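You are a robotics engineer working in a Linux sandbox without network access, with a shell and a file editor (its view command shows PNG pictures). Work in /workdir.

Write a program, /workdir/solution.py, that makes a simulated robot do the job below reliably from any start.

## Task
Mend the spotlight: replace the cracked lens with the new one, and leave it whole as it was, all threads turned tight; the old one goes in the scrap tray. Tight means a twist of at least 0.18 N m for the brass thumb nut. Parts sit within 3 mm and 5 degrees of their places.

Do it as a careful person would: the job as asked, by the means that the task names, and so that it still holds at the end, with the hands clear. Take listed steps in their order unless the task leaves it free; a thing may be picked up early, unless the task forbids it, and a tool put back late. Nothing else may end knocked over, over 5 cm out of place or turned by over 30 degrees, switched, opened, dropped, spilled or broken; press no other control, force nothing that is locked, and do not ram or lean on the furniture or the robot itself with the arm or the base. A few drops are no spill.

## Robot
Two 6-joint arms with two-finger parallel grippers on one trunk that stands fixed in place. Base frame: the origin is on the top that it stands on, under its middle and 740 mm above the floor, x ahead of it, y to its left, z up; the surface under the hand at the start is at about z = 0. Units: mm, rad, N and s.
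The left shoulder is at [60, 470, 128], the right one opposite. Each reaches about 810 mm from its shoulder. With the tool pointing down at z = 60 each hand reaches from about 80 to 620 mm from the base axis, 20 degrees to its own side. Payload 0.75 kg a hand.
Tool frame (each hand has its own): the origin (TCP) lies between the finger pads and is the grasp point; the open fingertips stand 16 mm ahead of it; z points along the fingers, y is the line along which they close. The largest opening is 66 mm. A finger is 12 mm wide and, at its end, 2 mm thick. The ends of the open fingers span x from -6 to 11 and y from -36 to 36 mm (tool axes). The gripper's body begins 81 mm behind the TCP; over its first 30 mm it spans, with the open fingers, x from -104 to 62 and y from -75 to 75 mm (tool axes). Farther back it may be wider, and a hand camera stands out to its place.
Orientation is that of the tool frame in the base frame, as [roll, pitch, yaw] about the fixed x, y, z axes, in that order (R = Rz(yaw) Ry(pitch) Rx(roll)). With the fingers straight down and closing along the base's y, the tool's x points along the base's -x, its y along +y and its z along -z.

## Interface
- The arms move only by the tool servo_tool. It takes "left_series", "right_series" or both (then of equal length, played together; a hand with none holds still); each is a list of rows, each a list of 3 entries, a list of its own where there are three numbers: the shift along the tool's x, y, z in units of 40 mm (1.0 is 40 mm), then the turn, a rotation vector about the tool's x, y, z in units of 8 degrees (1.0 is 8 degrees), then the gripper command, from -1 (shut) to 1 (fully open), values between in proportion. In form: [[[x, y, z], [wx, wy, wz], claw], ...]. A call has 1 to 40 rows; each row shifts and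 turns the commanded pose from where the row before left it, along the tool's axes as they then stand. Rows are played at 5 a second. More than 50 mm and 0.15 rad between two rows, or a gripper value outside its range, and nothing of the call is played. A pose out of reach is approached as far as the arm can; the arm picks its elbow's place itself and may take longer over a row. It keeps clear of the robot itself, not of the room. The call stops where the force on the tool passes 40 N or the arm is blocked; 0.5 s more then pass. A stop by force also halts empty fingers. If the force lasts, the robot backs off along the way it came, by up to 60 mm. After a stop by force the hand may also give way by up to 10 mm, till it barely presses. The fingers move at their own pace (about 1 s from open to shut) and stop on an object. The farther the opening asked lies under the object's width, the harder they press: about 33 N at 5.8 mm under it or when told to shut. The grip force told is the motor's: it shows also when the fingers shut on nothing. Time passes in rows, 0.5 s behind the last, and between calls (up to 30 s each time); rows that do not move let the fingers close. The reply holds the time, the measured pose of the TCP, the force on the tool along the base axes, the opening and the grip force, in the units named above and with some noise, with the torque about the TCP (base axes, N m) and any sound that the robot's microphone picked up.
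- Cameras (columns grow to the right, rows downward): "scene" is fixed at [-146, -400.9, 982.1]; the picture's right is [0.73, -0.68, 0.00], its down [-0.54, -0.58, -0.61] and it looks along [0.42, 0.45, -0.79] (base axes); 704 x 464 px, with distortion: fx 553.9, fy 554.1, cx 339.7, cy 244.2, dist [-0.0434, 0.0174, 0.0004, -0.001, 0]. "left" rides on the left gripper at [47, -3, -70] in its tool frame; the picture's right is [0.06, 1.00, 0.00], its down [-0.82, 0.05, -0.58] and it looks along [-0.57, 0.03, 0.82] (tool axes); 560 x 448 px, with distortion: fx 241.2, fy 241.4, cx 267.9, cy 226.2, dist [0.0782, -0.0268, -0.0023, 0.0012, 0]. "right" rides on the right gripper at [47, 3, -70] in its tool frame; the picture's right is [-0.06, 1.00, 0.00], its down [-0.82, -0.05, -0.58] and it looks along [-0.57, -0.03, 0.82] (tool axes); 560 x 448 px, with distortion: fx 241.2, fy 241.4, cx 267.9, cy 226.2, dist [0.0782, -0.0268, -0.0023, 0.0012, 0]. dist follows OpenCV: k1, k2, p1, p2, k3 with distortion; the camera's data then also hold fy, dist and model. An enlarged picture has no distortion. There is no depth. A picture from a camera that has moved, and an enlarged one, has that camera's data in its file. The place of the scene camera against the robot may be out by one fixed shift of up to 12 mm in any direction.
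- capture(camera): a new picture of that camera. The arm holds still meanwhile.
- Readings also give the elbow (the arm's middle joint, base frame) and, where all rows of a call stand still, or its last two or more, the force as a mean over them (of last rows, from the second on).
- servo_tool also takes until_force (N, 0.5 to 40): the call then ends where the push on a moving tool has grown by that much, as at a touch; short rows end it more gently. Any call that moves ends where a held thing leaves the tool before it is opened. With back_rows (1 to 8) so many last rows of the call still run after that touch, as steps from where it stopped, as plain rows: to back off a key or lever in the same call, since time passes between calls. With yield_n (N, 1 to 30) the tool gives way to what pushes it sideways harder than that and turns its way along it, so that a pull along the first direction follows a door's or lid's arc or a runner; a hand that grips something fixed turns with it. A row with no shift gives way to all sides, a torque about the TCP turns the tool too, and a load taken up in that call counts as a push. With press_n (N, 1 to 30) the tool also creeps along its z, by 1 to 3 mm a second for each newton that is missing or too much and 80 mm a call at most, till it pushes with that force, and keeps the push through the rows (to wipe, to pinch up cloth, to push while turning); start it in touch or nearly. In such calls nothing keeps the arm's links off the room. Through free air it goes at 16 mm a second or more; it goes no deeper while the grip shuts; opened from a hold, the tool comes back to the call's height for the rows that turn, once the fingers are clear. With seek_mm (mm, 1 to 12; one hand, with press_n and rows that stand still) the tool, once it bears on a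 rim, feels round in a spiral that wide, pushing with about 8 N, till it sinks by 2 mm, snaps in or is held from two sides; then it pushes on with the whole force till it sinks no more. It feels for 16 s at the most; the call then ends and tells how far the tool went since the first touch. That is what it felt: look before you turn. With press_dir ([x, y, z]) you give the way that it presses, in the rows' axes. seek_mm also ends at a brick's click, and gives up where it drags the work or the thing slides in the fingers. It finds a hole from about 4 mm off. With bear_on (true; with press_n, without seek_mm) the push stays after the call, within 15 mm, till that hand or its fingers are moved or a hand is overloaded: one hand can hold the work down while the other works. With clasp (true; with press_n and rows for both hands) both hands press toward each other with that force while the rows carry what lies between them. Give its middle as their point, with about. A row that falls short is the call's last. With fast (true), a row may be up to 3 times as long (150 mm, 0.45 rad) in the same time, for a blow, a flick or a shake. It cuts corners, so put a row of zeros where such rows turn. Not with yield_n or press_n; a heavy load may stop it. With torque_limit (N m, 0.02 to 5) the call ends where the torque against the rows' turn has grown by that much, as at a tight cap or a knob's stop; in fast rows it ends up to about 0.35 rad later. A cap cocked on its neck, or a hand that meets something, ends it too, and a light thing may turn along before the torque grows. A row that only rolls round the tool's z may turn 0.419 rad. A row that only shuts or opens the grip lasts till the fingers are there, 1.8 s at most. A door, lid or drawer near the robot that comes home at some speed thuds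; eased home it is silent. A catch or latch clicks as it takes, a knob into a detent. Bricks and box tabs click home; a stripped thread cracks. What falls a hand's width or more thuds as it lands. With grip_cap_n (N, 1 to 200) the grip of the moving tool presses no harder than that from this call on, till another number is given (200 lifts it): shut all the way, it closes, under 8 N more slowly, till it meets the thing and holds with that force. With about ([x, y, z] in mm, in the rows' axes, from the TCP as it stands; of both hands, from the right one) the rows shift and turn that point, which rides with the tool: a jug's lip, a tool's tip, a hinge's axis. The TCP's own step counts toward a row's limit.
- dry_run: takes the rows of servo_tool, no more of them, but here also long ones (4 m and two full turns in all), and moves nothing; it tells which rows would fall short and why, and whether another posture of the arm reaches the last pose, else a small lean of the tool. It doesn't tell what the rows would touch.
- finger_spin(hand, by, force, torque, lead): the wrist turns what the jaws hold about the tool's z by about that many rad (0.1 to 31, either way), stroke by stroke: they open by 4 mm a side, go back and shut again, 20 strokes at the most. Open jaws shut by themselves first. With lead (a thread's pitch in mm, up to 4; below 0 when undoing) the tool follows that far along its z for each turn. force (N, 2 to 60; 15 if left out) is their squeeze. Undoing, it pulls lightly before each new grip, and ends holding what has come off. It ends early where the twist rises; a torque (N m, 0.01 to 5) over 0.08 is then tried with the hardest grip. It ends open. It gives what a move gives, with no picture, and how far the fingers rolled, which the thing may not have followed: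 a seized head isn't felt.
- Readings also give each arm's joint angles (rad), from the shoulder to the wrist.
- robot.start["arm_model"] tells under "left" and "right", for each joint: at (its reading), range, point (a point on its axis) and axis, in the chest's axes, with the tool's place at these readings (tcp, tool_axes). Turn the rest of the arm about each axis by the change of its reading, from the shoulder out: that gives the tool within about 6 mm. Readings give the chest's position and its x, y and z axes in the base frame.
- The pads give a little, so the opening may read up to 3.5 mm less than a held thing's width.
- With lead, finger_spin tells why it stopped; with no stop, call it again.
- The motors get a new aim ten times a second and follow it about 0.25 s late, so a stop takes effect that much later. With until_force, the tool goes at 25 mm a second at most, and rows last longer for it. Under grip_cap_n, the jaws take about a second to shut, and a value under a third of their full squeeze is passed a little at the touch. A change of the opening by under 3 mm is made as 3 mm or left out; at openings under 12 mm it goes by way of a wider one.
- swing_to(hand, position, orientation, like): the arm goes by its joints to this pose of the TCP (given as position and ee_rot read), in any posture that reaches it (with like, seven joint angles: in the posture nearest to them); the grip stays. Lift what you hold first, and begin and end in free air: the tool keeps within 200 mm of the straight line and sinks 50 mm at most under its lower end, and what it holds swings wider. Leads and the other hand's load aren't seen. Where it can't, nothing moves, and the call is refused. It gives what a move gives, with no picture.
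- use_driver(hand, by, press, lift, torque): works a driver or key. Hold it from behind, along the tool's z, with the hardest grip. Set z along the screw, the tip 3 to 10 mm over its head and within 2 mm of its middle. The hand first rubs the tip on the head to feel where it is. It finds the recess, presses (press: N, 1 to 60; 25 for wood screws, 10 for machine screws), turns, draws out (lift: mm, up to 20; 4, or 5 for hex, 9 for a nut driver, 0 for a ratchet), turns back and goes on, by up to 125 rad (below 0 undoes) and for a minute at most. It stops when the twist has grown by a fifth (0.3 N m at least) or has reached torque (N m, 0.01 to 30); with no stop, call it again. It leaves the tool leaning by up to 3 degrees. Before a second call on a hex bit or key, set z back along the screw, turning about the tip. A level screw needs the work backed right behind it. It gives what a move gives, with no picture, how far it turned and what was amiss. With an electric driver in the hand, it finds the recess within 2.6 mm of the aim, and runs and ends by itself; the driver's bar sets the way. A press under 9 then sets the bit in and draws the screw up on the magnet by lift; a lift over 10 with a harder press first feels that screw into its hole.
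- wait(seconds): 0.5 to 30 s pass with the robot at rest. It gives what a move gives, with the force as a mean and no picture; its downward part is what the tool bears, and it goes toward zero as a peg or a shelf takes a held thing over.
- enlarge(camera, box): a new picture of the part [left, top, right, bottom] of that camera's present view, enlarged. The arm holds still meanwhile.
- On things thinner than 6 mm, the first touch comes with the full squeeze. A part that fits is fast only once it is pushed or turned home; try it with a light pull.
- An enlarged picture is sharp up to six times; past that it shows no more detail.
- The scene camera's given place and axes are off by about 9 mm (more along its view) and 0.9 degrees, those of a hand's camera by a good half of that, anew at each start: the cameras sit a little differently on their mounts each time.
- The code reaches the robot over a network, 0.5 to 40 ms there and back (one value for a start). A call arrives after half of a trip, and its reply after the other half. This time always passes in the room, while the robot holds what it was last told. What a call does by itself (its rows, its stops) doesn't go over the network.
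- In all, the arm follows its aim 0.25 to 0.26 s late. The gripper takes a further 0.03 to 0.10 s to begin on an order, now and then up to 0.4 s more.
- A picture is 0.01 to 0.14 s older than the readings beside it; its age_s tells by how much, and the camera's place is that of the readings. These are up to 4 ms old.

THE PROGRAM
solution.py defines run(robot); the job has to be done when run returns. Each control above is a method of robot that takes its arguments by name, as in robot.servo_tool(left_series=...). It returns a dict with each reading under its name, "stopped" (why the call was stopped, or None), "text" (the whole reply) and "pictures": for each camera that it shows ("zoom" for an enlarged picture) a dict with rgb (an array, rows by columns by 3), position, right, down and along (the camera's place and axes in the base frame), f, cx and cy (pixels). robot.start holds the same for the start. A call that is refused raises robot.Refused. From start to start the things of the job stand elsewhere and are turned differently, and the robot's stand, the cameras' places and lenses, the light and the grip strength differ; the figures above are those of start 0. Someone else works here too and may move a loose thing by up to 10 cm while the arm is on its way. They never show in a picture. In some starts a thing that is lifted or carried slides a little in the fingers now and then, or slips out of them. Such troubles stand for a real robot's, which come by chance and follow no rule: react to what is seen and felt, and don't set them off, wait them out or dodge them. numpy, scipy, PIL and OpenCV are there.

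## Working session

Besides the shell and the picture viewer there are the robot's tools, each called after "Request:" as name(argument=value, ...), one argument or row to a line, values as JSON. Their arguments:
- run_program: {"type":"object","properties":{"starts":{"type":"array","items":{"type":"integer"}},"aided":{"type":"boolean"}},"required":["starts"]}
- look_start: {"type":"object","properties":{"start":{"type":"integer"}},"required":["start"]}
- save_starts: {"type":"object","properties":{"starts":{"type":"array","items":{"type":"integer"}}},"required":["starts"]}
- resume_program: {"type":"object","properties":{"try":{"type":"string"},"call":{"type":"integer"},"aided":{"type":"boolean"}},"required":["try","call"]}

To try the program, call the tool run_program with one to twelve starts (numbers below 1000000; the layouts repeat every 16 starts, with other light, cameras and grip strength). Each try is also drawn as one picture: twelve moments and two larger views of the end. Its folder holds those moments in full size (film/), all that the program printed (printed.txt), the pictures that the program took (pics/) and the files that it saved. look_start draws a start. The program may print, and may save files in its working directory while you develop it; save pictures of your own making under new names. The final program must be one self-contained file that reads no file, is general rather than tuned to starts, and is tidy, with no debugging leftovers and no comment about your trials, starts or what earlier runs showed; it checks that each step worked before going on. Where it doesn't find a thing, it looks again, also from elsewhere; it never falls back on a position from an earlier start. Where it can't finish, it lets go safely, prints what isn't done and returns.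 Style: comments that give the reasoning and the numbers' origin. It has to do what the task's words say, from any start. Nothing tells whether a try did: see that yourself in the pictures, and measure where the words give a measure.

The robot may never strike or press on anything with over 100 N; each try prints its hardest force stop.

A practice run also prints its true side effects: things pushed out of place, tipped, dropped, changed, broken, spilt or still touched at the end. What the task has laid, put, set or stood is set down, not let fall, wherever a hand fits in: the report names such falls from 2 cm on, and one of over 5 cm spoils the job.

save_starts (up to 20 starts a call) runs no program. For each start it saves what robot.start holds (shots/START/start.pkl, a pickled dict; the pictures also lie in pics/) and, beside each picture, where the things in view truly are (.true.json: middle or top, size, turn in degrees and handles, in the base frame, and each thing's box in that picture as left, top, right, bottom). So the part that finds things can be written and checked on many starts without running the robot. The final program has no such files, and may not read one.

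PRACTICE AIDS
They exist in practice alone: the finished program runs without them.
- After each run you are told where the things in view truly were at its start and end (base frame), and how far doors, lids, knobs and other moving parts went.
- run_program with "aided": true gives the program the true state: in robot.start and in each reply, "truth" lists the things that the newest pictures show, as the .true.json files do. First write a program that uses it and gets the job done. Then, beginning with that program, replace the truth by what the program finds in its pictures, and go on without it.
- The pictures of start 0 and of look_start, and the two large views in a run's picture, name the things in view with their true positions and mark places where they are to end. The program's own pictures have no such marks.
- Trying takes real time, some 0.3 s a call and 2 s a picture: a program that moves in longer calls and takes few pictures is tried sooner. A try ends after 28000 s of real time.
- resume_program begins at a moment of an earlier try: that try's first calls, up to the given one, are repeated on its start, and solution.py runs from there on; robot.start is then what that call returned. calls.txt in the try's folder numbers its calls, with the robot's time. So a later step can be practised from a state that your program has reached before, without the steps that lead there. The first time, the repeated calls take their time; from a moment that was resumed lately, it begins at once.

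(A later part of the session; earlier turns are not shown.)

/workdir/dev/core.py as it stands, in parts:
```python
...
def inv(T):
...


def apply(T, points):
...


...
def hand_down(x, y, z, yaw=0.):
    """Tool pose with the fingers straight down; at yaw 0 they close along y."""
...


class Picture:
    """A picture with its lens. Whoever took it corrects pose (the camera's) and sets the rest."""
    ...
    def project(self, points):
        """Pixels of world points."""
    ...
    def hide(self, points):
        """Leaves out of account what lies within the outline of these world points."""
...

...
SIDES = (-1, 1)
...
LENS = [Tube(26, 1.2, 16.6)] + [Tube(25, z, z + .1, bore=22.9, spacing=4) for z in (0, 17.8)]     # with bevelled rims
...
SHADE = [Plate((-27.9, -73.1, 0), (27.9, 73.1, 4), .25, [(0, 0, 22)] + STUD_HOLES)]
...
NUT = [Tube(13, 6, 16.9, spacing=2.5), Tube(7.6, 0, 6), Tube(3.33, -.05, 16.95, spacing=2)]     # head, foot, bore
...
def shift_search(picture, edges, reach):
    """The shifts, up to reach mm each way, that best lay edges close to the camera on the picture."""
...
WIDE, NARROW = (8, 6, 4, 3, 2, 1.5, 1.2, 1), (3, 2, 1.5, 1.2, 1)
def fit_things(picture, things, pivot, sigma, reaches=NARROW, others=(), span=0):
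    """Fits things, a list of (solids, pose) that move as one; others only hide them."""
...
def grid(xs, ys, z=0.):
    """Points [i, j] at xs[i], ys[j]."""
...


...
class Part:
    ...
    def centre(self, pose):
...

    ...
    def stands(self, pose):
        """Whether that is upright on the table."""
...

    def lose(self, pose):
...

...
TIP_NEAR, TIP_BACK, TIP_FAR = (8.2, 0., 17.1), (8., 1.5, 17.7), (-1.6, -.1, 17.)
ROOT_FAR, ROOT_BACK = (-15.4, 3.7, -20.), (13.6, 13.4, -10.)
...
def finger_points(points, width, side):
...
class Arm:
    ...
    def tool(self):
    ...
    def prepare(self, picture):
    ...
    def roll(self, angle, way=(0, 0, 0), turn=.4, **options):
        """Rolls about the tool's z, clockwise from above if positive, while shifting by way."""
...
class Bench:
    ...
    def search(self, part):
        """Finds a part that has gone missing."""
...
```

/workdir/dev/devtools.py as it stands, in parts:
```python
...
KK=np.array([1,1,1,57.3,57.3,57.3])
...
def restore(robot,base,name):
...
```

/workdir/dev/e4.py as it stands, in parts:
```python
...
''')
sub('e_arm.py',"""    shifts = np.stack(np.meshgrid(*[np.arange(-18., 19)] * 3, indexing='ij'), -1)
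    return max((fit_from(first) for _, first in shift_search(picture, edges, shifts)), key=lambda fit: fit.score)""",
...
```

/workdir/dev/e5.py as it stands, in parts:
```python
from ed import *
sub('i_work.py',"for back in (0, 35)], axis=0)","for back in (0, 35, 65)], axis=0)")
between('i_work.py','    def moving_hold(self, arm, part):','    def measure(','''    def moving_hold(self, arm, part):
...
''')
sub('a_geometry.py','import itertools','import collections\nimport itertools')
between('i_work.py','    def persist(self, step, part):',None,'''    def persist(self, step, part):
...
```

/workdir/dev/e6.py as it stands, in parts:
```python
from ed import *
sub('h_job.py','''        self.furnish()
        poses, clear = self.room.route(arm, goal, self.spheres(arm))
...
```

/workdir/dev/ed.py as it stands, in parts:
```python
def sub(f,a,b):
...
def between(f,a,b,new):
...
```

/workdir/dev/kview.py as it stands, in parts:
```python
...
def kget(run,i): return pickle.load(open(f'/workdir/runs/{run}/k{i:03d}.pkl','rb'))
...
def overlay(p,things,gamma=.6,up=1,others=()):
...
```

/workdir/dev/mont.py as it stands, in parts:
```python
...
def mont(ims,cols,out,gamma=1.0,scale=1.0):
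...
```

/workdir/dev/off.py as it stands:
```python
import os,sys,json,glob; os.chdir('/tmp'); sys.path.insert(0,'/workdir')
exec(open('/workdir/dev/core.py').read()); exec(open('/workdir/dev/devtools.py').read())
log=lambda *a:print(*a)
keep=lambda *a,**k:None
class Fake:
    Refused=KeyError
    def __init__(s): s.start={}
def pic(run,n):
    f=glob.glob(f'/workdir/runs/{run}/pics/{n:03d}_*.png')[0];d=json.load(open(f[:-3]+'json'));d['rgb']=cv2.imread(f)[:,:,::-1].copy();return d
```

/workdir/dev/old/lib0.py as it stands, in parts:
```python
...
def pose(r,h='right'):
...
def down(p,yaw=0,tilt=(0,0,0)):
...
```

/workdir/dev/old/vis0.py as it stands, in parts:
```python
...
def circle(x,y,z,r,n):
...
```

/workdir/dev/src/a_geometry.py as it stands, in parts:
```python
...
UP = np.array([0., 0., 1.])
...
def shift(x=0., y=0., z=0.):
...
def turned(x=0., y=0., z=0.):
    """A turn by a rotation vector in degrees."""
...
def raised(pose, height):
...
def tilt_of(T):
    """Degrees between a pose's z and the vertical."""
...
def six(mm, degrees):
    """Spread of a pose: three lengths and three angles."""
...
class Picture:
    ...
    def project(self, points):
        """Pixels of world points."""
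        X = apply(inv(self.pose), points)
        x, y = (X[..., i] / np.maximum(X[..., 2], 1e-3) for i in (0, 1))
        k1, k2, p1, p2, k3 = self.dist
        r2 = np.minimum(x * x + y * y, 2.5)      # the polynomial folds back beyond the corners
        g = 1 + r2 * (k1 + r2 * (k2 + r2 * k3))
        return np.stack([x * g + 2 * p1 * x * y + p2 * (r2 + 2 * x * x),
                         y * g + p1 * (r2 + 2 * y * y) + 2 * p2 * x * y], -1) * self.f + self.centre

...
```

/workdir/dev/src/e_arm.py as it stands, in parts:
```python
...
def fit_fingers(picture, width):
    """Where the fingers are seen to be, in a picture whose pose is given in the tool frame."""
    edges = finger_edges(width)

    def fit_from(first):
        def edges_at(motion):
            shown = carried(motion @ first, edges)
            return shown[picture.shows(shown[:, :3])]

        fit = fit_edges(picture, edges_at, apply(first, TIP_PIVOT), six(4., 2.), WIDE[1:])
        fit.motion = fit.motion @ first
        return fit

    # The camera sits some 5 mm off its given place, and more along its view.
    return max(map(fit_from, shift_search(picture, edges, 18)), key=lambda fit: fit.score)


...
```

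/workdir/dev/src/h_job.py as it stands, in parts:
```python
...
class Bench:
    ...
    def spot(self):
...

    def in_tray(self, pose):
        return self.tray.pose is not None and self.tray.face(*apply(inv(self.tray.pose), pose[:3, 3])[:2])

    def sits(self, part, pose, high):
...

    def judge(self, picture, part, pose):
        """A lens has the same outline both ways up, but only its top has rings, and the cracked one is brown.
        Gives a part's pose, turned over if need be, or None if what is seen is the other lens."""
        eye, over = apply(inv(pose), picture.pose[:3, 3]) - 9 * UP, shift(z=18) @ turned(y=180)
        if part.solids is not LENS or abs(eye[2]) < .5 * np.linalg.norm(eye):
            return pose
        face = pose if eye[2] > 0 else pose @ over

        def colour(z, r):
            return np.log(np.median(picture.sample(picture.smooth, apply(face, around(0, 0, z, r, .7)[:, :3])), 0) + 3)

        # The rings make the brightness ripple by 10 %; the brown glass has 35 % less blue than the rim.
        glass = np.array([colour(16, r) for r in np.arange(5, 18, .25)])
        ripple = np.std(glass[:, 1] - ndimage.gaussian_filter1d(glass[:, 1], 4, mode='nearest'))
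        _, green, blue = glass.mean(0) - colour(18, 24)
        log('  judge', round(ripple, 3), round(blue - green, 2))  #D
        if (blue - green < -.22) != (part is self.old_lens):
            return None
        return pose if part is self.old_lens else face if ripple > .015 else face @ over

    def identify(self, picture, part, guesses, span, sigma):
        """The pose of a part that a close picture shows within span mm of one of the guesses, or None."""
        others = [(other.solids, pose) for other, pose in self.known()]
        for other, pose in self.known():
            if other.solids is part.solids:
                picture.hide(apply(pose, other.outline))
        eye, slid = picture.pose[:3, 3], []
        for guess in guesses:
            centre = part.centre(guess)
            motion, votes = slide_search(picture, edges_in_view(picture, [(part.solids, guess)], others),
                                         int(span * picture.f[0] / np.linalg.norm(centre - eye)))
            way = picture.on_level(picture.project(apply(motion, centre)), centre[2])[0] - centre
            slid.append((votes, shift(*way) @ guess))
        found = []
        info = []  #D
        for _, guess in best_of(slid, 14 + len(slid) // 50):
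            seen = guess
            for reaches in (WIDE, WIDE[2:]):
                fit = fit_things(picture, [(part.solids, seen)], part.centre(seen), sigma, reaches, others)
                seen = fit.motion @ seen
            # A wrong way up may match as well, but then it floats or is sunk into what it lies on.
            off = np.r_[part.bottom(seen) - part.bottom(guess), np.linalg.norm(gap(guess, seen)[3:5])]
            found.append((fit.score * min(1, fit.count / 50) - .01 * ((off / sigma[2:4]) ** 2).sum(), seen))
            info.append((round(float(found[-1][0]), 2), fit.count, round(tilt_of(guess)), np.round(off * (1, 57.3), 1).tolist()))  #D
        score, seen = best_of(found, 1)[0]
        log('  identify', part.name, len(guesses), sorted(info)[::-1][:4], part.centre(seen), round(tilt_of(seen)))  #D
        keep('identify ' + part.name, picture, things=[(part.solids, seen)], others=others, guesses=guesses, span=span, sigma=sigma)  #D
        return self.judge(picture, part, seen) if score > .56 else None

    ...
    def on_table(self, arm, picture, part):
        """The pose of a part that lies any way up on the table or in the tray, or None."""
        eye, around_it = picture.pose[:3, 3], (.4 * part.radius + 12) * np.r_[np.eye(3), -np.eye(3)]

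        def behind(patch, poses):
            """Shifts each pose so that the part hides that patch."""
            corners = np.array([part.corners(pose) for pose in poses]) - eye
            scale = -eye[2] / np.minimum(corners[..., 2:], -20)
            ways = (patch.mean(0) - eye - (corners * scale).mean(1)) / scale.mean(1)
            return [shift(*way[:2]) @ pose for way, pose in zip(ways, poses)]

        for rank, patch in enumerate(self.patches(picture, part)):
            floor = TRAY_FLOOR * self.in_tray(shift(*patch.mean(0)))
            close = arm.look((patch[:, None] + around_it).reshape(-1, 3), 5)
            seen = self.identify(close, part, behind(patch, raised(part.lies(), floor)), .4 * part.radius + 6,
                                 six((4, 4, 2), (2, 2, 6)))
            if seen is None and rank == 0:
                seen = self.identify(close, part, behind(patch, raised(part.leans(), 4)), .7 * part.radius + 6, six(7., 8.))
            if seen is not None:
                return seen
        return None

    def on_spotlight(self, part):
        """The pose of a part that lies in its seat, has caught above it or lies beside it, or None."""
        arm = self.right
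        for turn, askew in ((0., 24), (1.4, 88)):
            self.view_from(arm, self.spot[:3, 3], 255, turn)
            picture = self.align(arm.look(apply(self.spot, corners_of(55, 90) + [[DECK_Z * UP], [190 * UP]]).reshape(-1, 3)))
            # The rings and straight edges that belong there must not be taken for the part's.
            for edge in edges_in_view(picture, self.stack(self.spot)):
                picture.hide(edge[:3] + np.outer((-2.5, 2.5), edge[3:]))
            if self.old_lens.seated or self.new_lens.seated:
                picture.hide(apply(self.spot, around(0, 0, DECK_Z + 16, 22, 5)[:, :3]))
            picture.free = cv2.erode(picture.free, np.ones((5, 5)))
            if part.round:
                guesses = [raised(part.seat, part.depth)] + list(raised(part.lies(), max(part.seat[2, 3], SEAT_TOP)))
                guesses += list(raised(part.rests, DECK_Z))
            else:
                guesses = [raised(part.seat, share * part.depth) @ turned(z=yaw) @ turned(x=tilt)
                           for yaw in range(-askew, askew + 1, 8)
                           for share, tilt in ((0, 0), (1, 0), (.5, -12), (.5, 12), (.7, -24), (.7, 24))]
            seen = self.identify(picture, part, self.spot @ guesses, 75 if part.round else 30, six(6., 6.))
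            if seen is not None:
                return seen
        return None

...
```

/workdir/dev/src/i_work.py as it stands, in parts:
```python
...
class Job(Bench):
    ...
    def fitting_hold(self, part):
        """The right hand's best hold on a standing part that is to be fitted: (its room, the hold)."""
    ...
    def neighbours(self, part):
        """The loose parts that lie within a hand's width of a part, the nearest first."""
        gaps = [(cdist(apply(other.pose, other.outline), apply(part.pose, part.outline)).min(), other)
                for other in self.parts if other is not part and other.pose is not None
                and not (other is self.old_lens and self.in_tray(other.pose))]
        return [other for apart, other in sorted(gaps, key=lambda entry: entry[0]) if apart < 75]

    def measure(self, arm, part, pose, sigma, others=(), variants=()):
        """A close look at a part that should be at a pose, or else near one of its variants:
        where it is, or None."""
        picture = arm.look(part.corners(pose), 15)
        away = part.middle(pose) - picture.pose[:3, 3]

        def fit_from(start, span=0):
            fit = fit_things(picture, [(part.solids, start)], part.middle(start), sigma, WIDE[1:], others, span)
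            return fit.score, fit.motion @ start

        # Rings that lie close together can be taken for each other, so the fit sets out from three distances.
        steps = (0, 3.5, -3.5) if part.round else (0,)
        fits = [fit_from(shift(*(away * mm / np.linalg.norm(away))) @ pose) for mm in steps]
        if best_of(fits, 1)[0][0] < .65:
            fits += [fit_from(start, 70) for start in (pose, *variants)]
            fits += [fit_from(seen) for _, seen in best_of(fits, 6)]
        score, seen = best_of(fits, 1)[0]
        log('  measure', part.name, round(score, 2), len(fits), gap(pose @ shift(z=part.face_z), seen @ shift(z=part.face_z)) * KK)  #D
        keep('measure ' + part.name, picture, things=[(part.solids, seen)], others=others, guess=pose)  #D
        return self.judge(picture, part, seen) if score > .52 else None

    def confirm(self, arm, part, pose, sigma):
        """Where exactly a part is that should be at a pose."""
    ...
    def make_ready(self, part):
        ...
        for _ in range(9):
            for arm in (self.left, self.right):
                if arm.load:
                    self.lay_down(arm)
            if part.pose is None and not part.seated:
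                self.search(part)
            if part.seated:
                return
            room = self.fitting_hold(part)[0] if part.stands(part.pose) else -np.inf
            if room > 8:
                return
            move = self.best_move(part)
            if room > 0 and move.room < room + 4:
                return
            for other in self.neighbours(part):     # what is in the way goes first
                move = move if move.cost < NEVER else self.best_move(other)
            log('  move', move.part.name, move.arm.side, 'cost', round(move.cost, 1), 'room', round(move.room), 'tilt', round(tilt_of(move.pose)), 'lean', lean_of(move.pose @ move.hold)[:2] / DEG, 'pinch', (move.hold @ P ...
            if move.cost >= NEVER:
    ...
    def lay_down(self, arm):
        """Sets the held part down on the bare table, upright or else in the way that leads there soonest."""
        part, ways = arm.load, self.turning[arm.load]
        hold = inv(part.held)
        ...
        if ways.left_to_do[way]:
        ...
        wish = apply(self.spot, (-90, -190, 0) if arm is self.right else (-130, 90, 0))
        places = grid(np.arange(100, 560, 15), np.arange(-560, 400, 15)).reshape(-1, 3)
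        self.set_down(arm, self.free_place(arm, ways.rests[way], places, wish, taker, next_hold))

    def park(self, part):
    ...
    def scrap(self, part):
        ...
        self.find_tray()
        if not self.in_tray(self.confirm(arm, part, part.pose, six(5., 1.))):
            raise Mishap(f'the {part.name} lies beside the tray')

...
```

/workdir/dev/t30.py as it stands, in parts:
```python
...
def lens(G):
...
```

```bash
cd /workdir/dev; cat > /tmp/t2.py <<'E'
exec(open('/workdir/dev/off.py').read())
from mont import mont
j=restore(Fake(),'032_start69','s6');a=j.right;ims=[];print(a.errors[10:16]*KK,a.mount,a.told_mount)
for n,w in((248,50.6),(248,66),(252,50.6)):
    p=Picture(pic('032_start69',n));p.tool=p.pose@inv(a.told_mount);p.pose=p.tool@a.mount;a.width=w;a.prepare(p)
    held=inv(hand_down(0,0,27.5));f0=p.free.copy();p.hide(apply(p.tool@held,j.old_lens.outline))
    im=p.rgb.copy();im[p.free==0]//=2;im[f0==0,2]+=100
    for u in p.project(apply(j.tray.pose, grid(np.linspace(-60, 60, 9), np.linspace(-75, 75, 9), 30))).reshape(-1,2):cv2.circle(im,tuple(u.astype(int).tolist()),1,(255,255,0),-1)
    ims.append(im)
mont(ims,3,'/workdir/pics/a.png',1.,.7)
E
cp /tmp/t2.py t43.py; python3 t43.py
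```

```text
[-8.89 -3.9  18.39 -0.19  0.49 -0.07] [[ -0.06  -0.82  -0.57  39.09]
 [  1.    -0.05  -0.03  -0.16]
 [ -0.    -0.57   0.82 -51.67]
 [  0.     0.     0.     1.  ]] [[ -0.06  -0.82  -0.58  47.98]
 [  1.    -0.05  -0.03   3.74]
 [ -0.    -0.58   0.82 -70.07]
 [  0.     0.     0.     1.  ]]
```

View /workdir/pics/a.png

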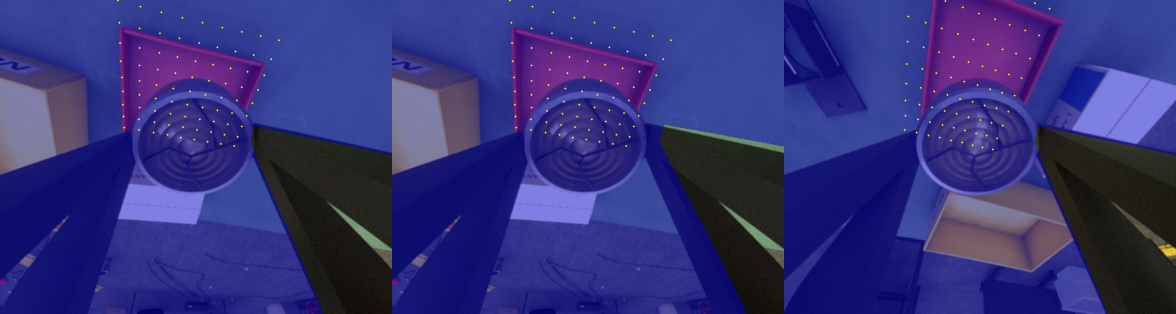

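```bash
cd /workdir/dev; cat > /tmp/t2.py <<'E'
exec(open('/workdir/dev/off.py').read())
j=restore(Fake(),'032_start69','s6');a=j.right;print(cv2.__version__)
p=Picture(pic('032_start69',248));p.tool=p.pose@inv(a.told_mount);p.pose=p.tool@a.mount
outline = [TIP_BACK, TIP_NEAR, TIP_FAR, ROOT_FAR, (-24, 5, -48), (-24, 5, -95), (-24, 70, -95), (17, 70, -26),(16.5, 19.5, -24)]
for side in SIDES:
    corners = finger_points(outline, 50.6, side)
    rim = np.linspace(corners, np.roll(corners, -1, 0), 8, axis=1).reshape(-1, 3)
    pixels = np.round(np.clip(p.project(apply(p.tool, rim)), -9999, 9999)).astype(np.int32)
    print(pixels[28:].tolist());print(apply(inv(a.mount),corners))
    f=np.ones((448,560),np.uint8);cv2.fillPoly(f,[pixels],0);print(f.mean())
E
python3 /tmp/t2.py; cat ../runs/0{25,26,28,29,32}*/log.txt | grep "fingers right\|fingers left" | grep -v "fit(0.[0-7]" | sed 's/.*) \[ *//; s/\]//' | awk '{printf "(%d %d %d) ",$1,$2,$3}'
```

```text
4.12.0
[[129, 445], [120, 477], [111, 511], [102, 547], [102, 547], [79, 619], [44, 726], [-8, 883], [-92, 1136], [-249, 1608], [-647, 2806], [-3323, 9999], [-3323, 9999], [-3965, 9568], [-4433, 8502], [-4787, 7644], [-5064, 6944], [-5286, 6366], [-5469, 5882], [-5621, 5472], [-5621, 5472], [-2412, 2297], [-1462, 1361], [-1011, 917], [-748, 658], [-576, 489], [-454, 369], [-364, 280], [-364, 280], [-315, 277], [-266, 274], [-217, 271], [-168, 268], [-119, 264], [-78, 262], [-30, 260], [-30, 260], [26, 240], [69, 225], [103, 214], [131, 205], [153, 197], [171, 191], [187, 185]]
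[[-25.06 -12.7   75.49]
 [-23.57 -12.6   74.84]
 [-22.9   -4.51  80.33]
 [-25.76  28.08  57.89]
 [-26.46  51.15  39.81]
 [-26.28  77.93   1.19]
 [-91.18  81.16   3.13]
 [-93.8    8.21  36.51]
 [-43.36   4.98  36.93]]
0.8483298788265307
[[453, 438], [466, 470], [479, 505], [491, 540], [491, 540], [527, 620], [580, 735], [660, 909], [793, 1201], [1065, 1794], [1917, 3655], [-9999, -9999], [-9999, -9999], [-9999, -9999], [-9999, -9999], [-9999, -9999], [-9999, -9999], [-9999, -9999], [-9999, -9999], [-9999, -9999], [-9999, -9999], [9999, 7001], [3770, 2037], [2347, 1083], [1743, 679], [1409, 455], [1197, 313], [1051, 215], [1051, 215], [981, 217], [913, 219], [847, 221], [783, 223], [721, 225], [662, 227], [611, 229], [611, 229], [547, 214], [496, 203], [456, 195], [425, 189], [400, 183], [380, 179], [362, 175]]
[[ 28.45 -15.36  73.89]
 [ 26.95 -15.11  73.33]
 [ 27.41  -7.01  78.83]
 [ 32.14  25.2   56.16]
 [ 34.04  48.15  38.  ]
 [ 34.21  74.92  -0.62]
 [ 99.1   71.7   -2.57]
 [ 96.48  -1.25  30.81]
 [ 46.09   0.53  34.25]]
0.1560905612244898
(-5 -2 0) (0 1 -1) (-2 4 2) (1 4 -2) (7 5 -1) (6 -2 -4) (2 -1 0) (1 -2 0) (0 -6 -1) (-2 -1 4) (-5 3 0) (-4 0 2) (-3 0 -4) (10 2 -8) (7 4 -1) (1 -2 0) (-5 3 0) (8 -2 -6) (3 0 -7) (-3 0 -4) (6 -2 -5) (-1 -2 -4) (5 7 -2) (-7 -8 1) (2 0 -6) (0 1 -5) (-2 1 0) (-1 -4 -4) (-2 6 5) (4 0 -7) (3 -1 -3) (0 1 0) (-4 0 3) (-1 0 -2) (4 0 -3) (-2 1 -3) (-2 0 -2) (5 -1 3) (0 0 -5) (1 -2 -1) (4 -2 -4) (-10 -2 8) (1 -1 -3) (0 1 -1) (-5 0 -1) (8 3 -16) (1 1 0) (3 3 7) (1 0 0) (4 -1 -1) (3 0 -6) (0 9 0) (3 -1 0) (6 0 -9) (-3 1 -9) (-3 -4 2) 
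```

```bash
cd /workdir/dev; grep -A75 "STEP put the left nut" ../runs/032_start68/log.txt | grep -v "sink\| pic \|  miss" | sed -e 's/lean \[[^]]*\]//' | cut -c1-190 | head -60
```

```text
[ 446  656.9] STEP put the left nut on and tighten it
[ 446  656.9]   grip left nut room 32 roll 0.08 lean 0
[ 446  656.9]   grip left nut room 32 roll 0.08 lean 0
[ 447  658.1]   travel right [ 289.59 -150.46  199.34] -> [ 145.13 -288.96  103.45] roll 0.08 n 27 top 199 min 13 [13, 24, 32, 32, 32, 32, 32, 32, 32, 32, 32, 32, 32, 32]
[ 450  662.7]   measure left nut 0.68 3 [-0.7  -0.34 -2.8   0.12  0.37 -0.02]
[ 454  667.4]   measure left nut 0.75 3 [ 0.31  0.04  1.37 -0.17 -0.01  0.01]
[ 457  670.3]   at grip [-1.09  0.4  -0.54  0.12  0.24  0.33]
[ 458  671.4]   shut left nut 24.3 [ 145.65 -289.91   20.65]
[ 459  672.9]   travel right [ 142.64 -295.88   50.15] -> [292.77 -28.04 210.08] roll 1.09 n 50 top 245 min 21 [32, 32, 32, 32, 32, 32, 32, 32, 32, 32, 32, 32, 32, 32, 32, 32, 32, 32, 27, 25
[ 460  675.7]   # servo_tool {} time: 675.7 | heard: thud | stopped in row 9 (right hand): the held thing left the tool; the commanded pose is now the measured one
[ 460  675.7] MISHAP the left nut has left the fingers
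[ 466  680.5] scene fit(0.74 n786) [  0.33  13.07 -11.25]
[ 470  683.5]   identify left nut 50 [(0.57, 67, 0, [-1.2, 1.7]), (0.56, 94, 180, [-3.9, 0.9]), (0.35, 70, 50, [0.6, 1.4]), (0.35, 68, 50, [-1.3, 2.1])] [ 196.   -311.28    7.43] 2
[ 470  683.5]   grip left nut room 32 roll 0.11 lean 0
[ 470  683.5]   grip left nut room 32 roll 0.11 lean 0
[ 471  685.5]   travel right [ 142.71 -300.92  257.48] -> [ 193.41 -312.26  102.34] roll 0.1 n 16 top 257 min 32 [32, 32, 32, 32, 32, 32, 32, 32]
[ 474  688.9]   measure left nut 0.61 8 [ 1.34  0.96 -4.37  0.66  0.7   0.39]
[ 478  693.9]   measure left nut 0.58 8 [ 0.1   0.19  0.35 -0.9   0.44 -0.04]
[ 481  696.9]   at grip [-0.16 -0.29 -0.5  -0.02 -0.33  0.18]
[ 482  698.0]   shut left nut 23.2 [ 197.36 -310.51   17.05]
[ 483  699.5]   travel right [ 193.16 -316.21   45.84] -> [292.83 -28.03 210.14] roll 1.08 n 41 top 277 min 25 [32, 32, 32, 32, 32, 32, 32, 32, 32, 32, 32, 32, 32, 31, 32, 32, 32, 30, 27, 29
[ 486  705.6]   measure left nut 0.63 98 [ 1.79  0.4  -1.45  0.23  1.47 -0.16]
[ 486  705.6]   held [-1.58 -0.11 23.47] tilt 1.0 w 23.2
[ 488  708.3]   seat fit(0.78 n94) [ 0.05  0.44  0.45 -0.19  0.03  0.11]
[ 492  711.4]   poke left nut 0 [-0.19 -0.15  0.38  0.22  0.16 -0.05]
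[ 498  715.6]   ended left nut [-0.02  0.42 -0.71  0.13  0.27 -0.06] [ 7.2 13.5  3. ]
[ 500  719.3]   sunk 0.27 tool [292.34 -26.75 178.63]  aim-read [-6.29 -2.13 11.39 -0.13] F [ 2.6  1.5 -4.9] M [ 0.14 -0.01  0.12] w 22.8 33.1 
[ 503  724.8] MISHAP the fingers missed the left nut
[ 509  730.7]   travel right [288.23 -29.66 233.74] -> [292.89 -28.03 219.5 ] roll 2.8 n 50 top 234 min 24 [32, 32, 32, 32, 32, 32, 30, 24, 27, 30, 31, 30, 30, 28, 31, 32, 32, 32, 29, 26, 26
[ 513  743.0] sight right fit(0.60 n539) [-0.22  0.21  0.34 -0.28  0.14 -0.14]
[ 517  747.2]   stroke 1 [-0.78 -0.11  0.38  0.02  0.14  0.14]
[ 521  755.7]   stroke 2 [ 0.25  1.23 -0.69 -0.18  0.13 -0.95]
[ 525  764.6]   stroke 3 [ 0.87  0.31 -2.52 -0.44  0.26 -0.95]
[ 529  773.0]   stroke 4 [ 1.04  0.56 -3.23 -0.52  0.33 -1.09]
[ 530  774.1] MISHAP the fingers missed the left nut
[ 536  779.4]   travel right [291.93 -28.83 230.68] -> [293.01 -27.63 219.5 ] roll 2.8 n 3 top 231 min 32 [32, 32]
[ 539  781.3] sight right fit(0.60 n527) [-0.26  0.15 -0.07 -0.38  0.12 -0.07]
[ 543  785.3]   stroke 1 [-0.48  0.95  0.09 -0.    0.01  0.07]
[ 547  794.7]   stroke 2 [-0.55  2.42 -3.33 -0.06  0.21 -0.59]
[ 551  803.1]   stroke 3 [ 1.83  1.1  -5.02 -0.27  0.15 -1.17]
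[ 552  804.2] MISHAP the fingers missed the left nut
[ 558  810.0]   travel right [291.46 -29.66 229.28] -> [293.07 -27.35 219.5 ] roll 2.8 n 2 top 229 min 32 [32]
[ 561  811.9] sight right fit(0.60 n533) [-0.2  -0.26 -0.99 -1.42 -0.23 -0.07]
[ 565  816.0]   stroke 1 [-0.92  0.69  0.49  0.17 -0.1  -0.06]
[ 569  824.9]   stroke 2 [ 0.14  0.89 -1.96 -0.3   0.22 -0.89]
[ 573  833.8]   stroke 3 [-0.56  1.51 -1.17 -0.32  0.27 -0.77]
[ 577  842.2]   stroke 4 [ 1.76  1.65 -3.42 -0.27  0.06 -0.97]
[ 578  843.1] MISHAP the fingers missed the left nut
[ 584  849.0]   travel right [292.09 -28.16 231.09] -> [293.06 -27.14 219.5 ] roll 2.8 n 3 top 231 min 32 [32, 32]
[ 587  850.9] sight right fit(0.59 n532) [-0.18 -0.25 -0.53 -1.2  -0.2  -0.02]
```

```bash
cd /workdir/dev; grep -A75 "STEP take the shade" ../runs/032_start70/log.txt | grep -v "sink\|  miss" | sed -e 's/lean \[[^]]*\]//' | cut -c1-200 | head -50
```

```text
[ 142  258.6] STEP take the shade off
[ 143  259.9]   travel right [ 186.14 -338.14   62.95] -> [297.78 -86.08 224.  ] roll 1.03 n 45 top 250 min 27 [27, 32, 32, 32, 32, 32, 32, 32, 32, 32, 32, 32, 32, 32, 32, 32, 32, 32, 32, 32, 32, 32, 
[ 146  266.2] sight right fit(0.68 n655) [-0.55 -0.82  0.06 -0.07 -0.27  0.05]
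[ 146  266.2]       pic 13 sight
[ 150  269.5]   measure shade 0.83 1 [-0.68 -0.79  0.58 -0.1   0.2  -0.01]
[ 150  269.5]       pic 14 measure shade
[ 153  272.6]   at grip [ 0.13  0.    0.22 -0.1   0.11 -0.07]
[ 154  274.0]   shut shade 57.0 [296.81 -86.74 179.35]
[ 155  277.4]   # servo_tool {} time: 277.4 | stopped in row 11 (right hand): the held thing left the tool; the commanded pose is now the measured one
[ 155  277.4] MISHAP the shade has left the fingers
[ 160  283.0]   travel right [293.94 -90.1  267.48] -> [297.61 -86.2  255.  ] roll -0.0 n 11 top 267 min 32 [32, 32, 32, 32, 32, 32]
[ 163  287.0] scene fit(0.45 n372) [-0.43 -0.5  -2.86]
[ 163  287.0]       pic 15 scene
[ 163  287.0]   identify shade 42 [(0.32, 198, 12, [-2.0, 4.6]), (0.3, 248, 0, [-2.0, 1.8]), (0.29, 229, 24, [0.5, 9.8]), (0.25, 238, 12, [-1.4, 3.8])] [296.63 -88.58 175.21] 7
[ 163  287.0]       pic 16 identify shade
[ 163  287.0]   travel right [296.58 -86.91 258.65] -> [297.61 -86.2  255.  ] roll 1.4 n 14 top 259 min 32 [32, 32, 32, 32, 32, 32, 32]
[ 166  293.7] scene fit(0.36 n495) [-1.49 -0.5  -0.48]
[ 166  293.7]       pic 17 scene
[ 166  293.7]   identify shade 138 [(0.34, 279, 0, [-4.3, 2.2]), (0.3, 237, 12, [0.2, 2.5]), (0.26, 268, 0, [1.9, 2.4]), (0.24, 255, 12, [0.7, 3.4])] [297.7  -87.59 188.56] 2
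[ 166  293.7]       pic 18 identify shade
[ 167  293.7] scene fit(0.65 n627) [-25.06  -9.   -20.56]
[ 167  293.7]       pic 19 scene
[ 167  293.7]   travel right [297.11 -86.6  256.03] -> [ 269.31 -130.59  210.  ] roll 0.0 n 15 top 256 min 32 [32, 32, 32, 32, 32, 32, 32, 32]
[ 172  304.3]   identify shade 108 [(0.38, 121, 133, [-1.7, 0.9]), (0.32, 168, 78, [-3.4, 3.5]), (0.28, 143, 133, [-0.6, 1.4]), (0.27, 170, 133, [-2.1, 1.4])] [367.73  -8.77  37.47] 132
[ 172  304.3]       pic 20 identify shade
[ 172  304.3]   identify shade 2304 [(0.62, 177, 126, [10.7, 2.7]), (0.54, 166, 126, [-18.1, 1.5]), (0.51, 192, 126, [-1.2, 0.9]), (0.47, 112, 90, [-4.6, 4.7])] [364.92 -34.68  66.28] 124
[ 172  304.3]       pic 21 identify shade
[ 172  304.3]   move shade left cost 8.0 room 12 tilt 124  pinch [15. 57.  2.] 4
[ 172  304.3]   travel right [ 270.81 -130.3   206.48] -> [ 267.69 -232.45  350.46] roll 0.85 n 19 top 350 min 27 [27, 32, 32, 32, 32, 32, 32, 32, 32, 32]
[ 173  336.6]   travel left [301.19 469.95 345.41] -> [210.72 115.17 270.  ] roll 0.0 n 34 top 345 min 32 [32, 32, 32, 32, 32, 32, 32, 32, 32, 32, 32, 32, 32, 32, 32, 32, 32]
[ 176  341.7] fingers left fit(0.98 n118) [ 3.63  3.29  7.75  0.46  0.01 -0.22]
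[ 176  341.7]       pic 22 fingers
[ 178  343.3]   travel left [210.39 117.14 265.79] -> [242.58  42.53 270.  ] roll -0.0 n 9 top 270 min 32 [32, 32, 32, 32, 32]
[ 183  347.2] sight left fit(0.39 n587) [-2.07  6.72  1.5   0.12 -1.33  2.59]
[ 183  347.2]       pic 23 sight
[ 185  348.4]   travel left [241.46  41.39 266.32] -> [237.11  32.12 260.  ] roll 0.35 n 5 top 266 min 32 [32, 32, 32]
[ 190  352.4] sight left fit(0.37 n550) [-2.76  7.01  3.65 -0.41 -1.1   2.69]
[ 190  352.4]       pic 24 sight
[ 192  353.5]   travel left [240.96  32.19 258.1 ] -> [257.34  25.2  250.  ] roll -0.61 n 10 top 258 min 32 [32, 32, 32, 32, 32]
[ 197  358.6] sight left fit(0.46 n347) [-3.26  6.18  0.88 -0.1  -0.2   2.41]
[ 197  358.6]       pic 25 sight
[ 199  359.8]   travel left [256.23  23.94 246.35] -> [236.64  14.17 240.  ] roll -0.91 n 5 top 246 min 32 [32, 32, 32]
[ 204  363.8] sight left fit(0.55 n313) [ 0.   -0.52  0.48  0.24 -0.84  0.12]
[ 204  363.8]       pic 26 sight
[ 206  365.0]   travel left [239.24  12.76 234.38] -> [265.78  19.65 235.  ] roll 1.84 n 26 top 235 min 32 [32, 32, 32, 32, 32, 32, 32, 32, 32, 32, 32, 32, 32]
[ 211  373.2] sight left fit(0.37 n470) [-0.12 -1.51  0.12 -0.44  1.08  0.05]
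[ 211  373.2]       pic 27 sight
[ 213  374.4]   travel left [264.    17.92 233.02] -> [238.1   49.04 290.  ] roll -0.14 n 20 top 290 min 32 [32, 32, 32, 32, 32, 32, 32, 32, 32, 32]
[ 218  381.3] sight left fit(0.39 n592) [ 2.6   1.13  0.54  0.08 -0.88  0.52]
[ 218  381.3]       pic 28 sight
```

```bash
cd /workdir/dev; cat kview.py | head -30; grep " pic " ../runs/032_start68/log.txt | awk '$2>=466 || $1 ~ /4[6-9]/' | sed -n 1,8p; grep -A14 "STEP put the left nut" ../runs/032_start68/log.txt | grep " pic "; grep "^\[ 4[789]. .* pic " ../runs/032_start68/log.txt
```

```text
import sys,pickle,glob,numpy as np,cv2
from mont import mont
import core
from core import *
np.set_printoptions(precision=2,suppress=True,linewidth=220)
core.log=lambda *a:None
core.keep=lambda *a,**k:None
core.KK=KK=np.array([1,1,1,57.3,57.3,57.3])
def kload(run):
    return [pickle.load(open(f,'rb')) for f in sorted(glob.glob(f'/workdir/runs/{run}/k[0-9]*.pkl'))]
def kget(run,i): return pickle.load(open(f'/workdir/runs/{run}/k{i:03d}.pkl','rb'))
def pic(d):
    rgb=d['rgb'] if d['rgb'].ndim==3 else cv2.imdecode(d['rgb'],1)
    p=Picture(dict(rgb=rgb,f=d['f'][0],fy=d['f'][1],cx=d['centre'][0],cy=d['centre'][1],dist=d['dist'],right=d['pose'][:3,0],down=d['pose'][:3,1],along=d['pose'][:3,2],position=d['pose'][:3,3]))
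    p.tool=d['tool'];p.q=d['q']
    if 'free' in d:p.free=np.unpackbits(d['free'])[:p.free.size].reshape(p.free.shape)
    return p
def solids(l): return [(getattr(core,n),p) for n,p in l]
def overlay(p,things,gamma=.6,up=1,others=()):
    im=cv2.resize((255*(p.rgb/255.)**gamma).astype(np.uint8),None,fx=up,fy=up,interpolation=cv2.INTER_CUBIC)
    if things:
        for u in p.project(edges_in_view(p,things,others)[:,:3]): cv2.circle(im,tuple(np.round((u+.5)*up-.5).astype(int)),1,(255,0,0),-1)
    return im
if __name__=='__main__':
    if len(sys.argv)==2: print([(i,k['tag']) for i,k in enumerate(kload(sys.argv[1]))]);sys.exit()
    ims=[]
    for i in sys.argv[3:]:
        run,i=i.split(':') if ':' in i else (sys.argv[1],i)
        d=kget(run,int(i.rstrip('n')));im=overlay(pic(d),[] if i[-1]=='n' else solids(d.get('things',[])),.7,1,solids(d.get('others',[])))
        ims.append(cv2.putText(im,f"{i} {d['tag']}",(5,15),0,.5,(255,255,0)))
[ 466  680.5]       pic 51 scene
[ 470  683.5]       pic 52 identify left nut
[ 474  688.9]       pic 53 measure left nut
[ 478  693.9]       pic 54 measure left nut
[ 486  705.6]       pic 55 measure left nut
[ 488  708.3]       pic 56 seat left nut
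[ 513  743.0]       pic 57 sight
[ 539  781.3]       pic 58 sight
[ 450  662.7]       pic 49 measure left nut
[ 454  667.4]       pic 50 measure left nut
[ 466  680.5]       pic 51 scene
[ 470  683.5]       pic 52 identify left nut
[ 474  688.9]       pic 53 measure left nut
[ 478  693.9]       pic 54 measure left nut
[ 486  705.6]       pic 55 measure left nut
[ 488  708.3]       pic 56 seat left nut
```

```bash
cd /workdir/dev; python3 kview.py 032_start68 3 50n 52n 54n 55n 57n 032_start70:16n; python3 -c "
import cv2;im=cv2.imread('/workdir/pics/a.png');print(im.shape);cv2.imwrite('/workdir/pics/a.png',cv2.resize(im,None,fx=.7,fy=.7,interpolation=cv2.INTER_AREA))"
```

```text
(890, 1680, 3)
```

View /workdir/pics/a.png

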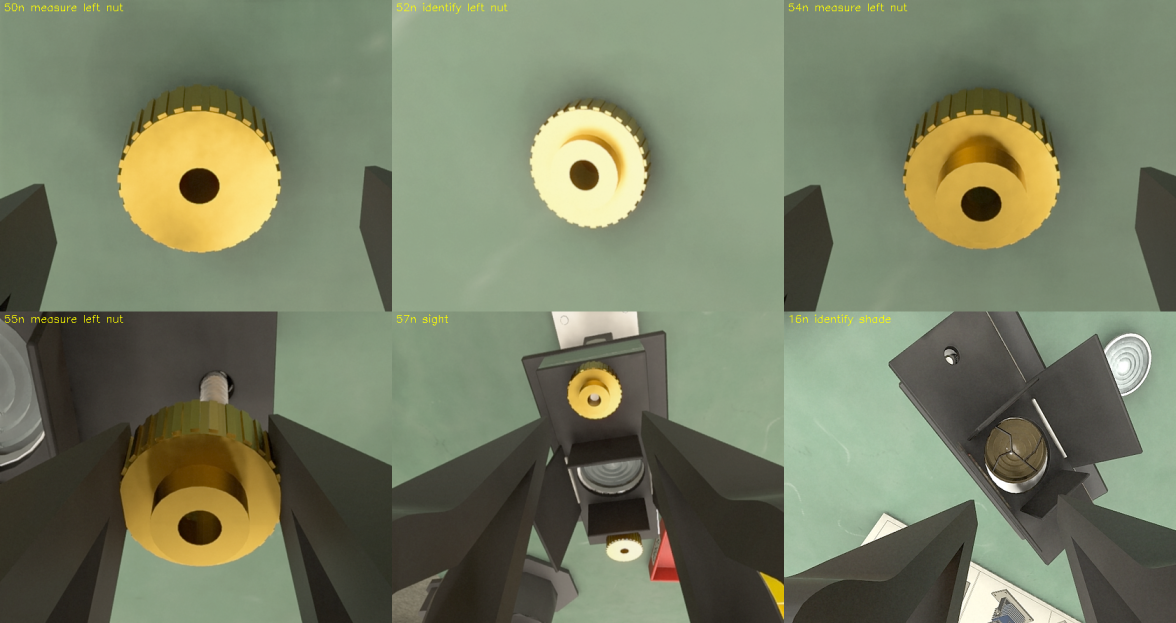

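```bash
cd /workdir/dev; cat > e7.py <<'E'
from ed import *
sub('a_geometry.py',"x, y = (X[..., i] / np.maximum(X[..., 2], 1e-3) for i in (0, 1))","x, y = (np.clip(X[..., i] / np.maximum(X[..., 2], 1e-3), -10, 10) for i in (0, 1))")
sub('e_arm.py',"shift_search(picture, edges, 18)","shift_search(picture, edges, 23)")
sub('e_arm.py',"# The camera sits some 5 mm off its given place, and more along its view.","# The camera sits some 5 mm off its given place, and up to 20 mm along its view.")
sub('i_work.py','''        places = grid(np.arange(100, 560, 15), np.arange(-560, 400, 15)).reshape(-1, 3)
''','''        places = grid(np.arange(100, 560, 15), np.arange(-560, 400, 15)).reshape(-1, 3)
        places = places[~self.in_tray(places)]
''')
sub('i_work.py','''            room = self.fitting_hold(part)[0] if part.stands(part.pose) else -np.inf
''','''            fine = part.stands(part.pose) and (part is self.old_lens or not self.in_tray(part.pose[:3, 3]))
            room = self.fitting_hold(part)[0] if fine else -np.inf
''')
sub('i_work.py',"self.in_tray(other.pose))]","self.in_tray(other.pose[:3, 3]))]")
sub('i_work.py',"if not self.in_tray(self.confirm(arm, part, part.pose, six(5., 1.))):","if not self.in_tray(self.confirm(arm, part, part.pose, six(5., 1.))[:3, 3]):")
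sub('h_job.py','''    def in_tray(self, pose):
        return self.tray.pose is not None and self.tray.face(*apply(inv(self.tray.pose), pose[:3, 3])[:2])
''','''    def in_tray(self, points):
        return self.tray.face(*apply(inv(self.tray.pose), points).T[:2])
''')
sub('h_job.py',"self.in_tray(shift(*patch.mean(0)))","self.in_tray(patch.mean(0))")
between('h_job.py','    def judge(self, picture, part, pose):','        face = pose if eye[2] > 0','''    def judge(self, picture, part, pose, others):
        """A part's pose as it was fitted, turned over if need be; None if what is seen is the other lens.
        A nut's head looks the same both ways up, and only its foot tells. So does a lens's outline, but only
        its top has rings, and the cracked one is brown."""
        if part.solids is NUT:
            ways = [pose, pose @ shift(z=23) @ turned(y=180)]       # the head stays where it is
            fits = [fit_things(picture, [(NUT, way)], part.centre(way), six(2., 2.), WIDE[2:], others) for way in ways]
            log('  judge', fits)  #D
            return fits[1].motion @ ways[1] if fits[1].score > fits[0].score else pose
        eye, over = apply(inv(pose), picture.pose[:3, 3]) - 9 * UP, shift(z=18) @ turned(y=180)
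        if part.solids is not LENS or abs(eye[2]) < .5 * np.linalg.norm(eye):
            return pose
''')
sub('h_job.py',"self.judge(picture, part, seen) if score > .56","self.judge(picture, part, seen, others) if score > .56")
sub('i_work.py',"self.judge(picture, part, seen) if score > .52","self.judge(picture, part, seen, others) if score > .52")
sub('h_job.py','''                guesses = [raised(part.seat, share * part.depth) @ turned(z=yaw) @ turned(x=tilt)
                           for yaw in range(-askew, askew + 1, 8)
                           for share, tilt in ((0, 0), (1, 0), (.5, -12), (.5, 12), (.7, -24), (.7, 24))]''','''                # It lies flat, or has one end up on a stud, or hangs on both with one side down.
                lifts = ((0, 0, 0), (1, 0, 0), (.5, 12, 0), (.7, 24, 0), (.5, 0, 17), (1, 0, 34), (.8, 10, 20), (.8, -10, 20))
                guesses = [raised(part.seat, share * part.depth) @ turned(z=yaw) @ turned(side * x, side * y)
                           for yaw in range(-askew, askew + 1, 8) for share, x, y in lifts
                           for side in (SIDES if x or y else (1,))]''')
E
python3 e7.py; ./build.sh devtools.py; cat > t44.py <<'E'
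exec(open('/workdir/dev/off.py').read())
sys.path.insert(0,'/workdir/dev');import kview,time
from mont import mont
def K(run,i):
    d=kview.kget(run,i);p=kview.pic(d);p.__class__=Picture;return d,p
def SS(l): return [(globals()[n],p) for n,p in l]
j=restore(Fake(),'032_start70','s8');part=j.shade;part.lose(j.spot@part.seat);ims=[]
for i,askew in((16,24),(18,88)):
    d,p=K('032_start70',i)
    lifts = ((0, 0, 0), (1, 0, 0), (.5, 12, 0), (.7, 24, 0), (.5, 0, 17), (1, 0, 34), (.8, 10, 20), (.8, -10, 20))
    guesses = [raised(part.seat, share * part.depth) @ turned(z=yaw) @ turned(side * x, side * y)
                           for yaw in range(-askew, askew + 1, 8) for share, x, y in lifts
                           for side in (SIDES if x or y else (1,))]
    t=time.time();r=j.identify(p,part,j.spot@guesses,30,six(6.,6.));print(time.time()-t,None if r is None else (inv(j.spot)@r).round(2))
    im=kview.overlay(p,[(SHADE,r)] if r is not None else []);im[p.free==0]//=2;ims.append(im)
mont(ims,2,'/workdir/pics/a.png')
j=restore(Fake(),'032_start68','s1')
for i in(49,50,52,53,54,55):
    d,p=K('032_start68',i);print(i,tilt_of(j.judge(p,j.nuts[1],d['things'][0][1],SS(d['others']))))
E
python3 t44.py
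```

```text
  identify shade 98 [(0.68, 215, 34, [2.3, 3.0]), (0.63, 260, 34, [1.4, 1.7]), (0.62, 258, 34, [1.4, 1.0]), (0.59, 214, 22, [10.9, 14.4])] [282.83 -85.93 187.84] 31
3.214158058166504 [[  0.86  -0.    -0.52  -1.28]
 [  0.     1.     0.    -0.11]
 [  0.52  -0.     0.86 165.13]
 [  0.     0.     0.     1.  ]]
  identify shade 322 [(0.71, 242, 34, [0.2, 3.6]), (0.71, 242, 34, [0.2, 3.6]), (0.71, 242, 34, [0.2, 3.6]), (0.63, 242, 22, [8.9, 14.1])] [284.26 -86.18 185.71] 30
5.950505256652832 [[  0.86   0.    -0.51  -0.12]
 [ -0.     1.     0.    -0.32]
 [  0.51   0.     0.86 162.85]
 [  0.     0.     0.     1.  ]]
  judge [fit(0.69 n66), fit(0.39 n93)]
49 0.3863607332241424
  judge [fit(0.74 n66), fit(0.42 n92)]
50 0.36336241089686916
  judge [fit(0.58 n67), fit(0.53 n94)]
52 1.6759266867697655
  judge [fit(0.60 n66), fit(0.59 n93)]
53 1.5317267225470548
  judge [fit(0.59 n66), fit(0.65 n93)]
54 179.36102708872608
  judge [fit(0.63 n43), fit(0.82 n69)]
55 178.58910695025858
```

View /workdir/pics/a.png

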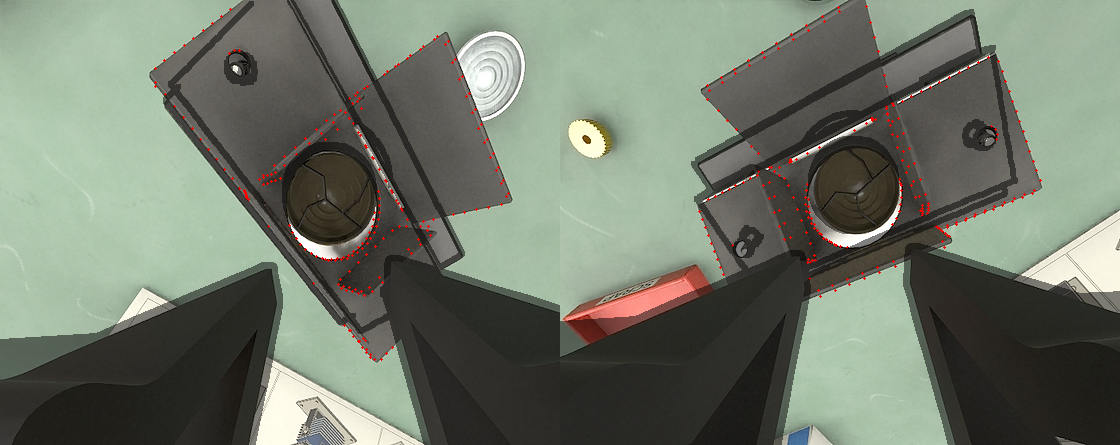

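```bash
cd /workdir/dev; cat > t45.py <<'E'
exec(open('/workdir/dev/off.py').read())
sys.path.insert(0,'/workdir/dev');import kview,time,re
def K(run,i):
    d=kview.kget(run,i);p=kview.pic(d);p.__class__=Picture;return d,p
def SS(l): return [(globals()[n],p) for n,p in l]
out=[]
for run in sorted(os.listdir('/workdir/runs')):
    if run[:3] not in('028','029','030','032'):continue
    for l in open(f'/workdir/runs/{run}/log.txt'):
        m=re.search(r'pic (\d+) (measure|identify) \w+ nut',l)
        if not m:continue
        d,p=K(run,int(m[1]));pose=d['things'][0][1]
        ways=[pose,pose@shift(z=23)@turned(y=180)]
        f=[fit_things(p,[(NUT,w)],apply(w,(0,0,8.5)),six(2.,2.),WIDE[2:],SS(d['others'])) for w in ways]
        if f[0].score>.5:out.append((run,int(m[1]),m[2],round(tilt_of(pose)),f[0].score,f[0].count,f[1].score,f[1].count))
pickle.dump(out,open('/tmp/nuts.pkl','wb'))
A=np.array([o[3:] for o in out]);print(len(A))
for e in(.5,.75,1):
    r=A[:,3]*A[:,4]**e/(A[:,1]*A[:,2]**e);print(e,np.histogram(r,np.arange(.3,1.6,.05))[0])
r=A[:,3]*A[:,4]**.75/(A[:,1]*A[:,2]**.75)
for k in np.argsort(-r)[:22]:print(out[k][:4],np.round(out[k][4:],2),r[k].round(2))
E
python3 t45.py
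```

```text
277
0.5 [  0   0   1   0   5  37  66 104  29  12   8   3   1   1   3   1   1   2   0   0   1   0   1   0   0]
0.75 [ 0  0  0  1  0  7 33 63 97 47  8  6  4  0  2  1  2  1  1  1  0  0  1  0  0]
1 [ 0  0  0  0  4  4 11 24 42 73 83 14  6  4  2  1  0  1  2  1  0  1  1  0  0]
('032_start68', 55, 'measure', 2) [ 0.63 43.    0.82 69.  ] 1.85
('029_start53', 38, 'measure', 3) [ 0.59 44.    0.7  63.  ] 1.58
('032_start68', 54, 'measure', 1) [ 0.59 66.    0.65 93.  ] 1.43
('032_start68', 53, 'measure', 2) [ 0.6  66.    0.59 93.  ] 1.29
('029_start53', 39, 'measure', 2) [ 0.74 51.    0.67 76.  ] 1.23
('032_start68', 52, 'identify', 2) [ 0.58 67.    0.53 94.  ] 1.18
('029_start53', 36, 'identify', 1) [ 0.69 66.    0.6  92.  ] 1.11
('029_start53', 27, 'identify', 51) [ 0.51 50.    0.43 72.  ] 1.1
('030_start36', 48, 'identify', 164) [ 0.59 36.    0.81 26.  ] 1.08
('029_start53', 37, 'measure', 3) [ 0.74 50.    0.58 73.  ] 1.05
('029_start51', 24, 'identify', 100) [ 0.72 50.    0.67 59.  ] 1.04
('029_start51', 30, 'identify', 98) [ 0.66 54.    0.5  71.  ] 0.93
('030_start36', 242, 'identify', 16) [ 0.77 43.    0.55 61.  ] 0.93
('029_start53', 21, 'identify', 100) [ 0.57 56.    0.53 55.  ] 0.92
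('029_start51', 11, 'identify', 95) [ 0.58 65.    0.48 74.  ] 0.91
('030_start36', 248, 'identify', 17) [ 0.72 43.    0.47 64.  ] 0.89
('030_start36', 95, 'measure', 52) [ 0.67 67.    0.47 94.  ] 0.89
('030_start36', 235, 'measure', 1) [ 0.64 67.    0.43 94.  ] 0.88
('029_start51', 22, 'identify', 98) [ 0.62 55.    0.46 69.  ] 0.87
('030_start36', 96, 'measure', 51) [ 0.59 66.    0.4  91.  ] 0.86
('029_start51', 16, 'identify', 94) [ 0.55 69.    0.4  85.  ] 0.85
('029_start51', 20, 'identify', 96) [ 0.55 69.    0.43 77.  ] 0.84
```

```bash
cd /workdir/dev; python3 kview.py 029_start53 4 36n 37n 38n 39n; python3 -c "
import cv2;im=cv2.imread('/workdir/pics/a.png');cv2.imwrite('/workdir/pics/a.png',cv2.resize(im,None,fx=.45,fy=.45,interpolation=cv2.INTER_AREA))"
```

```text
(no output)
```

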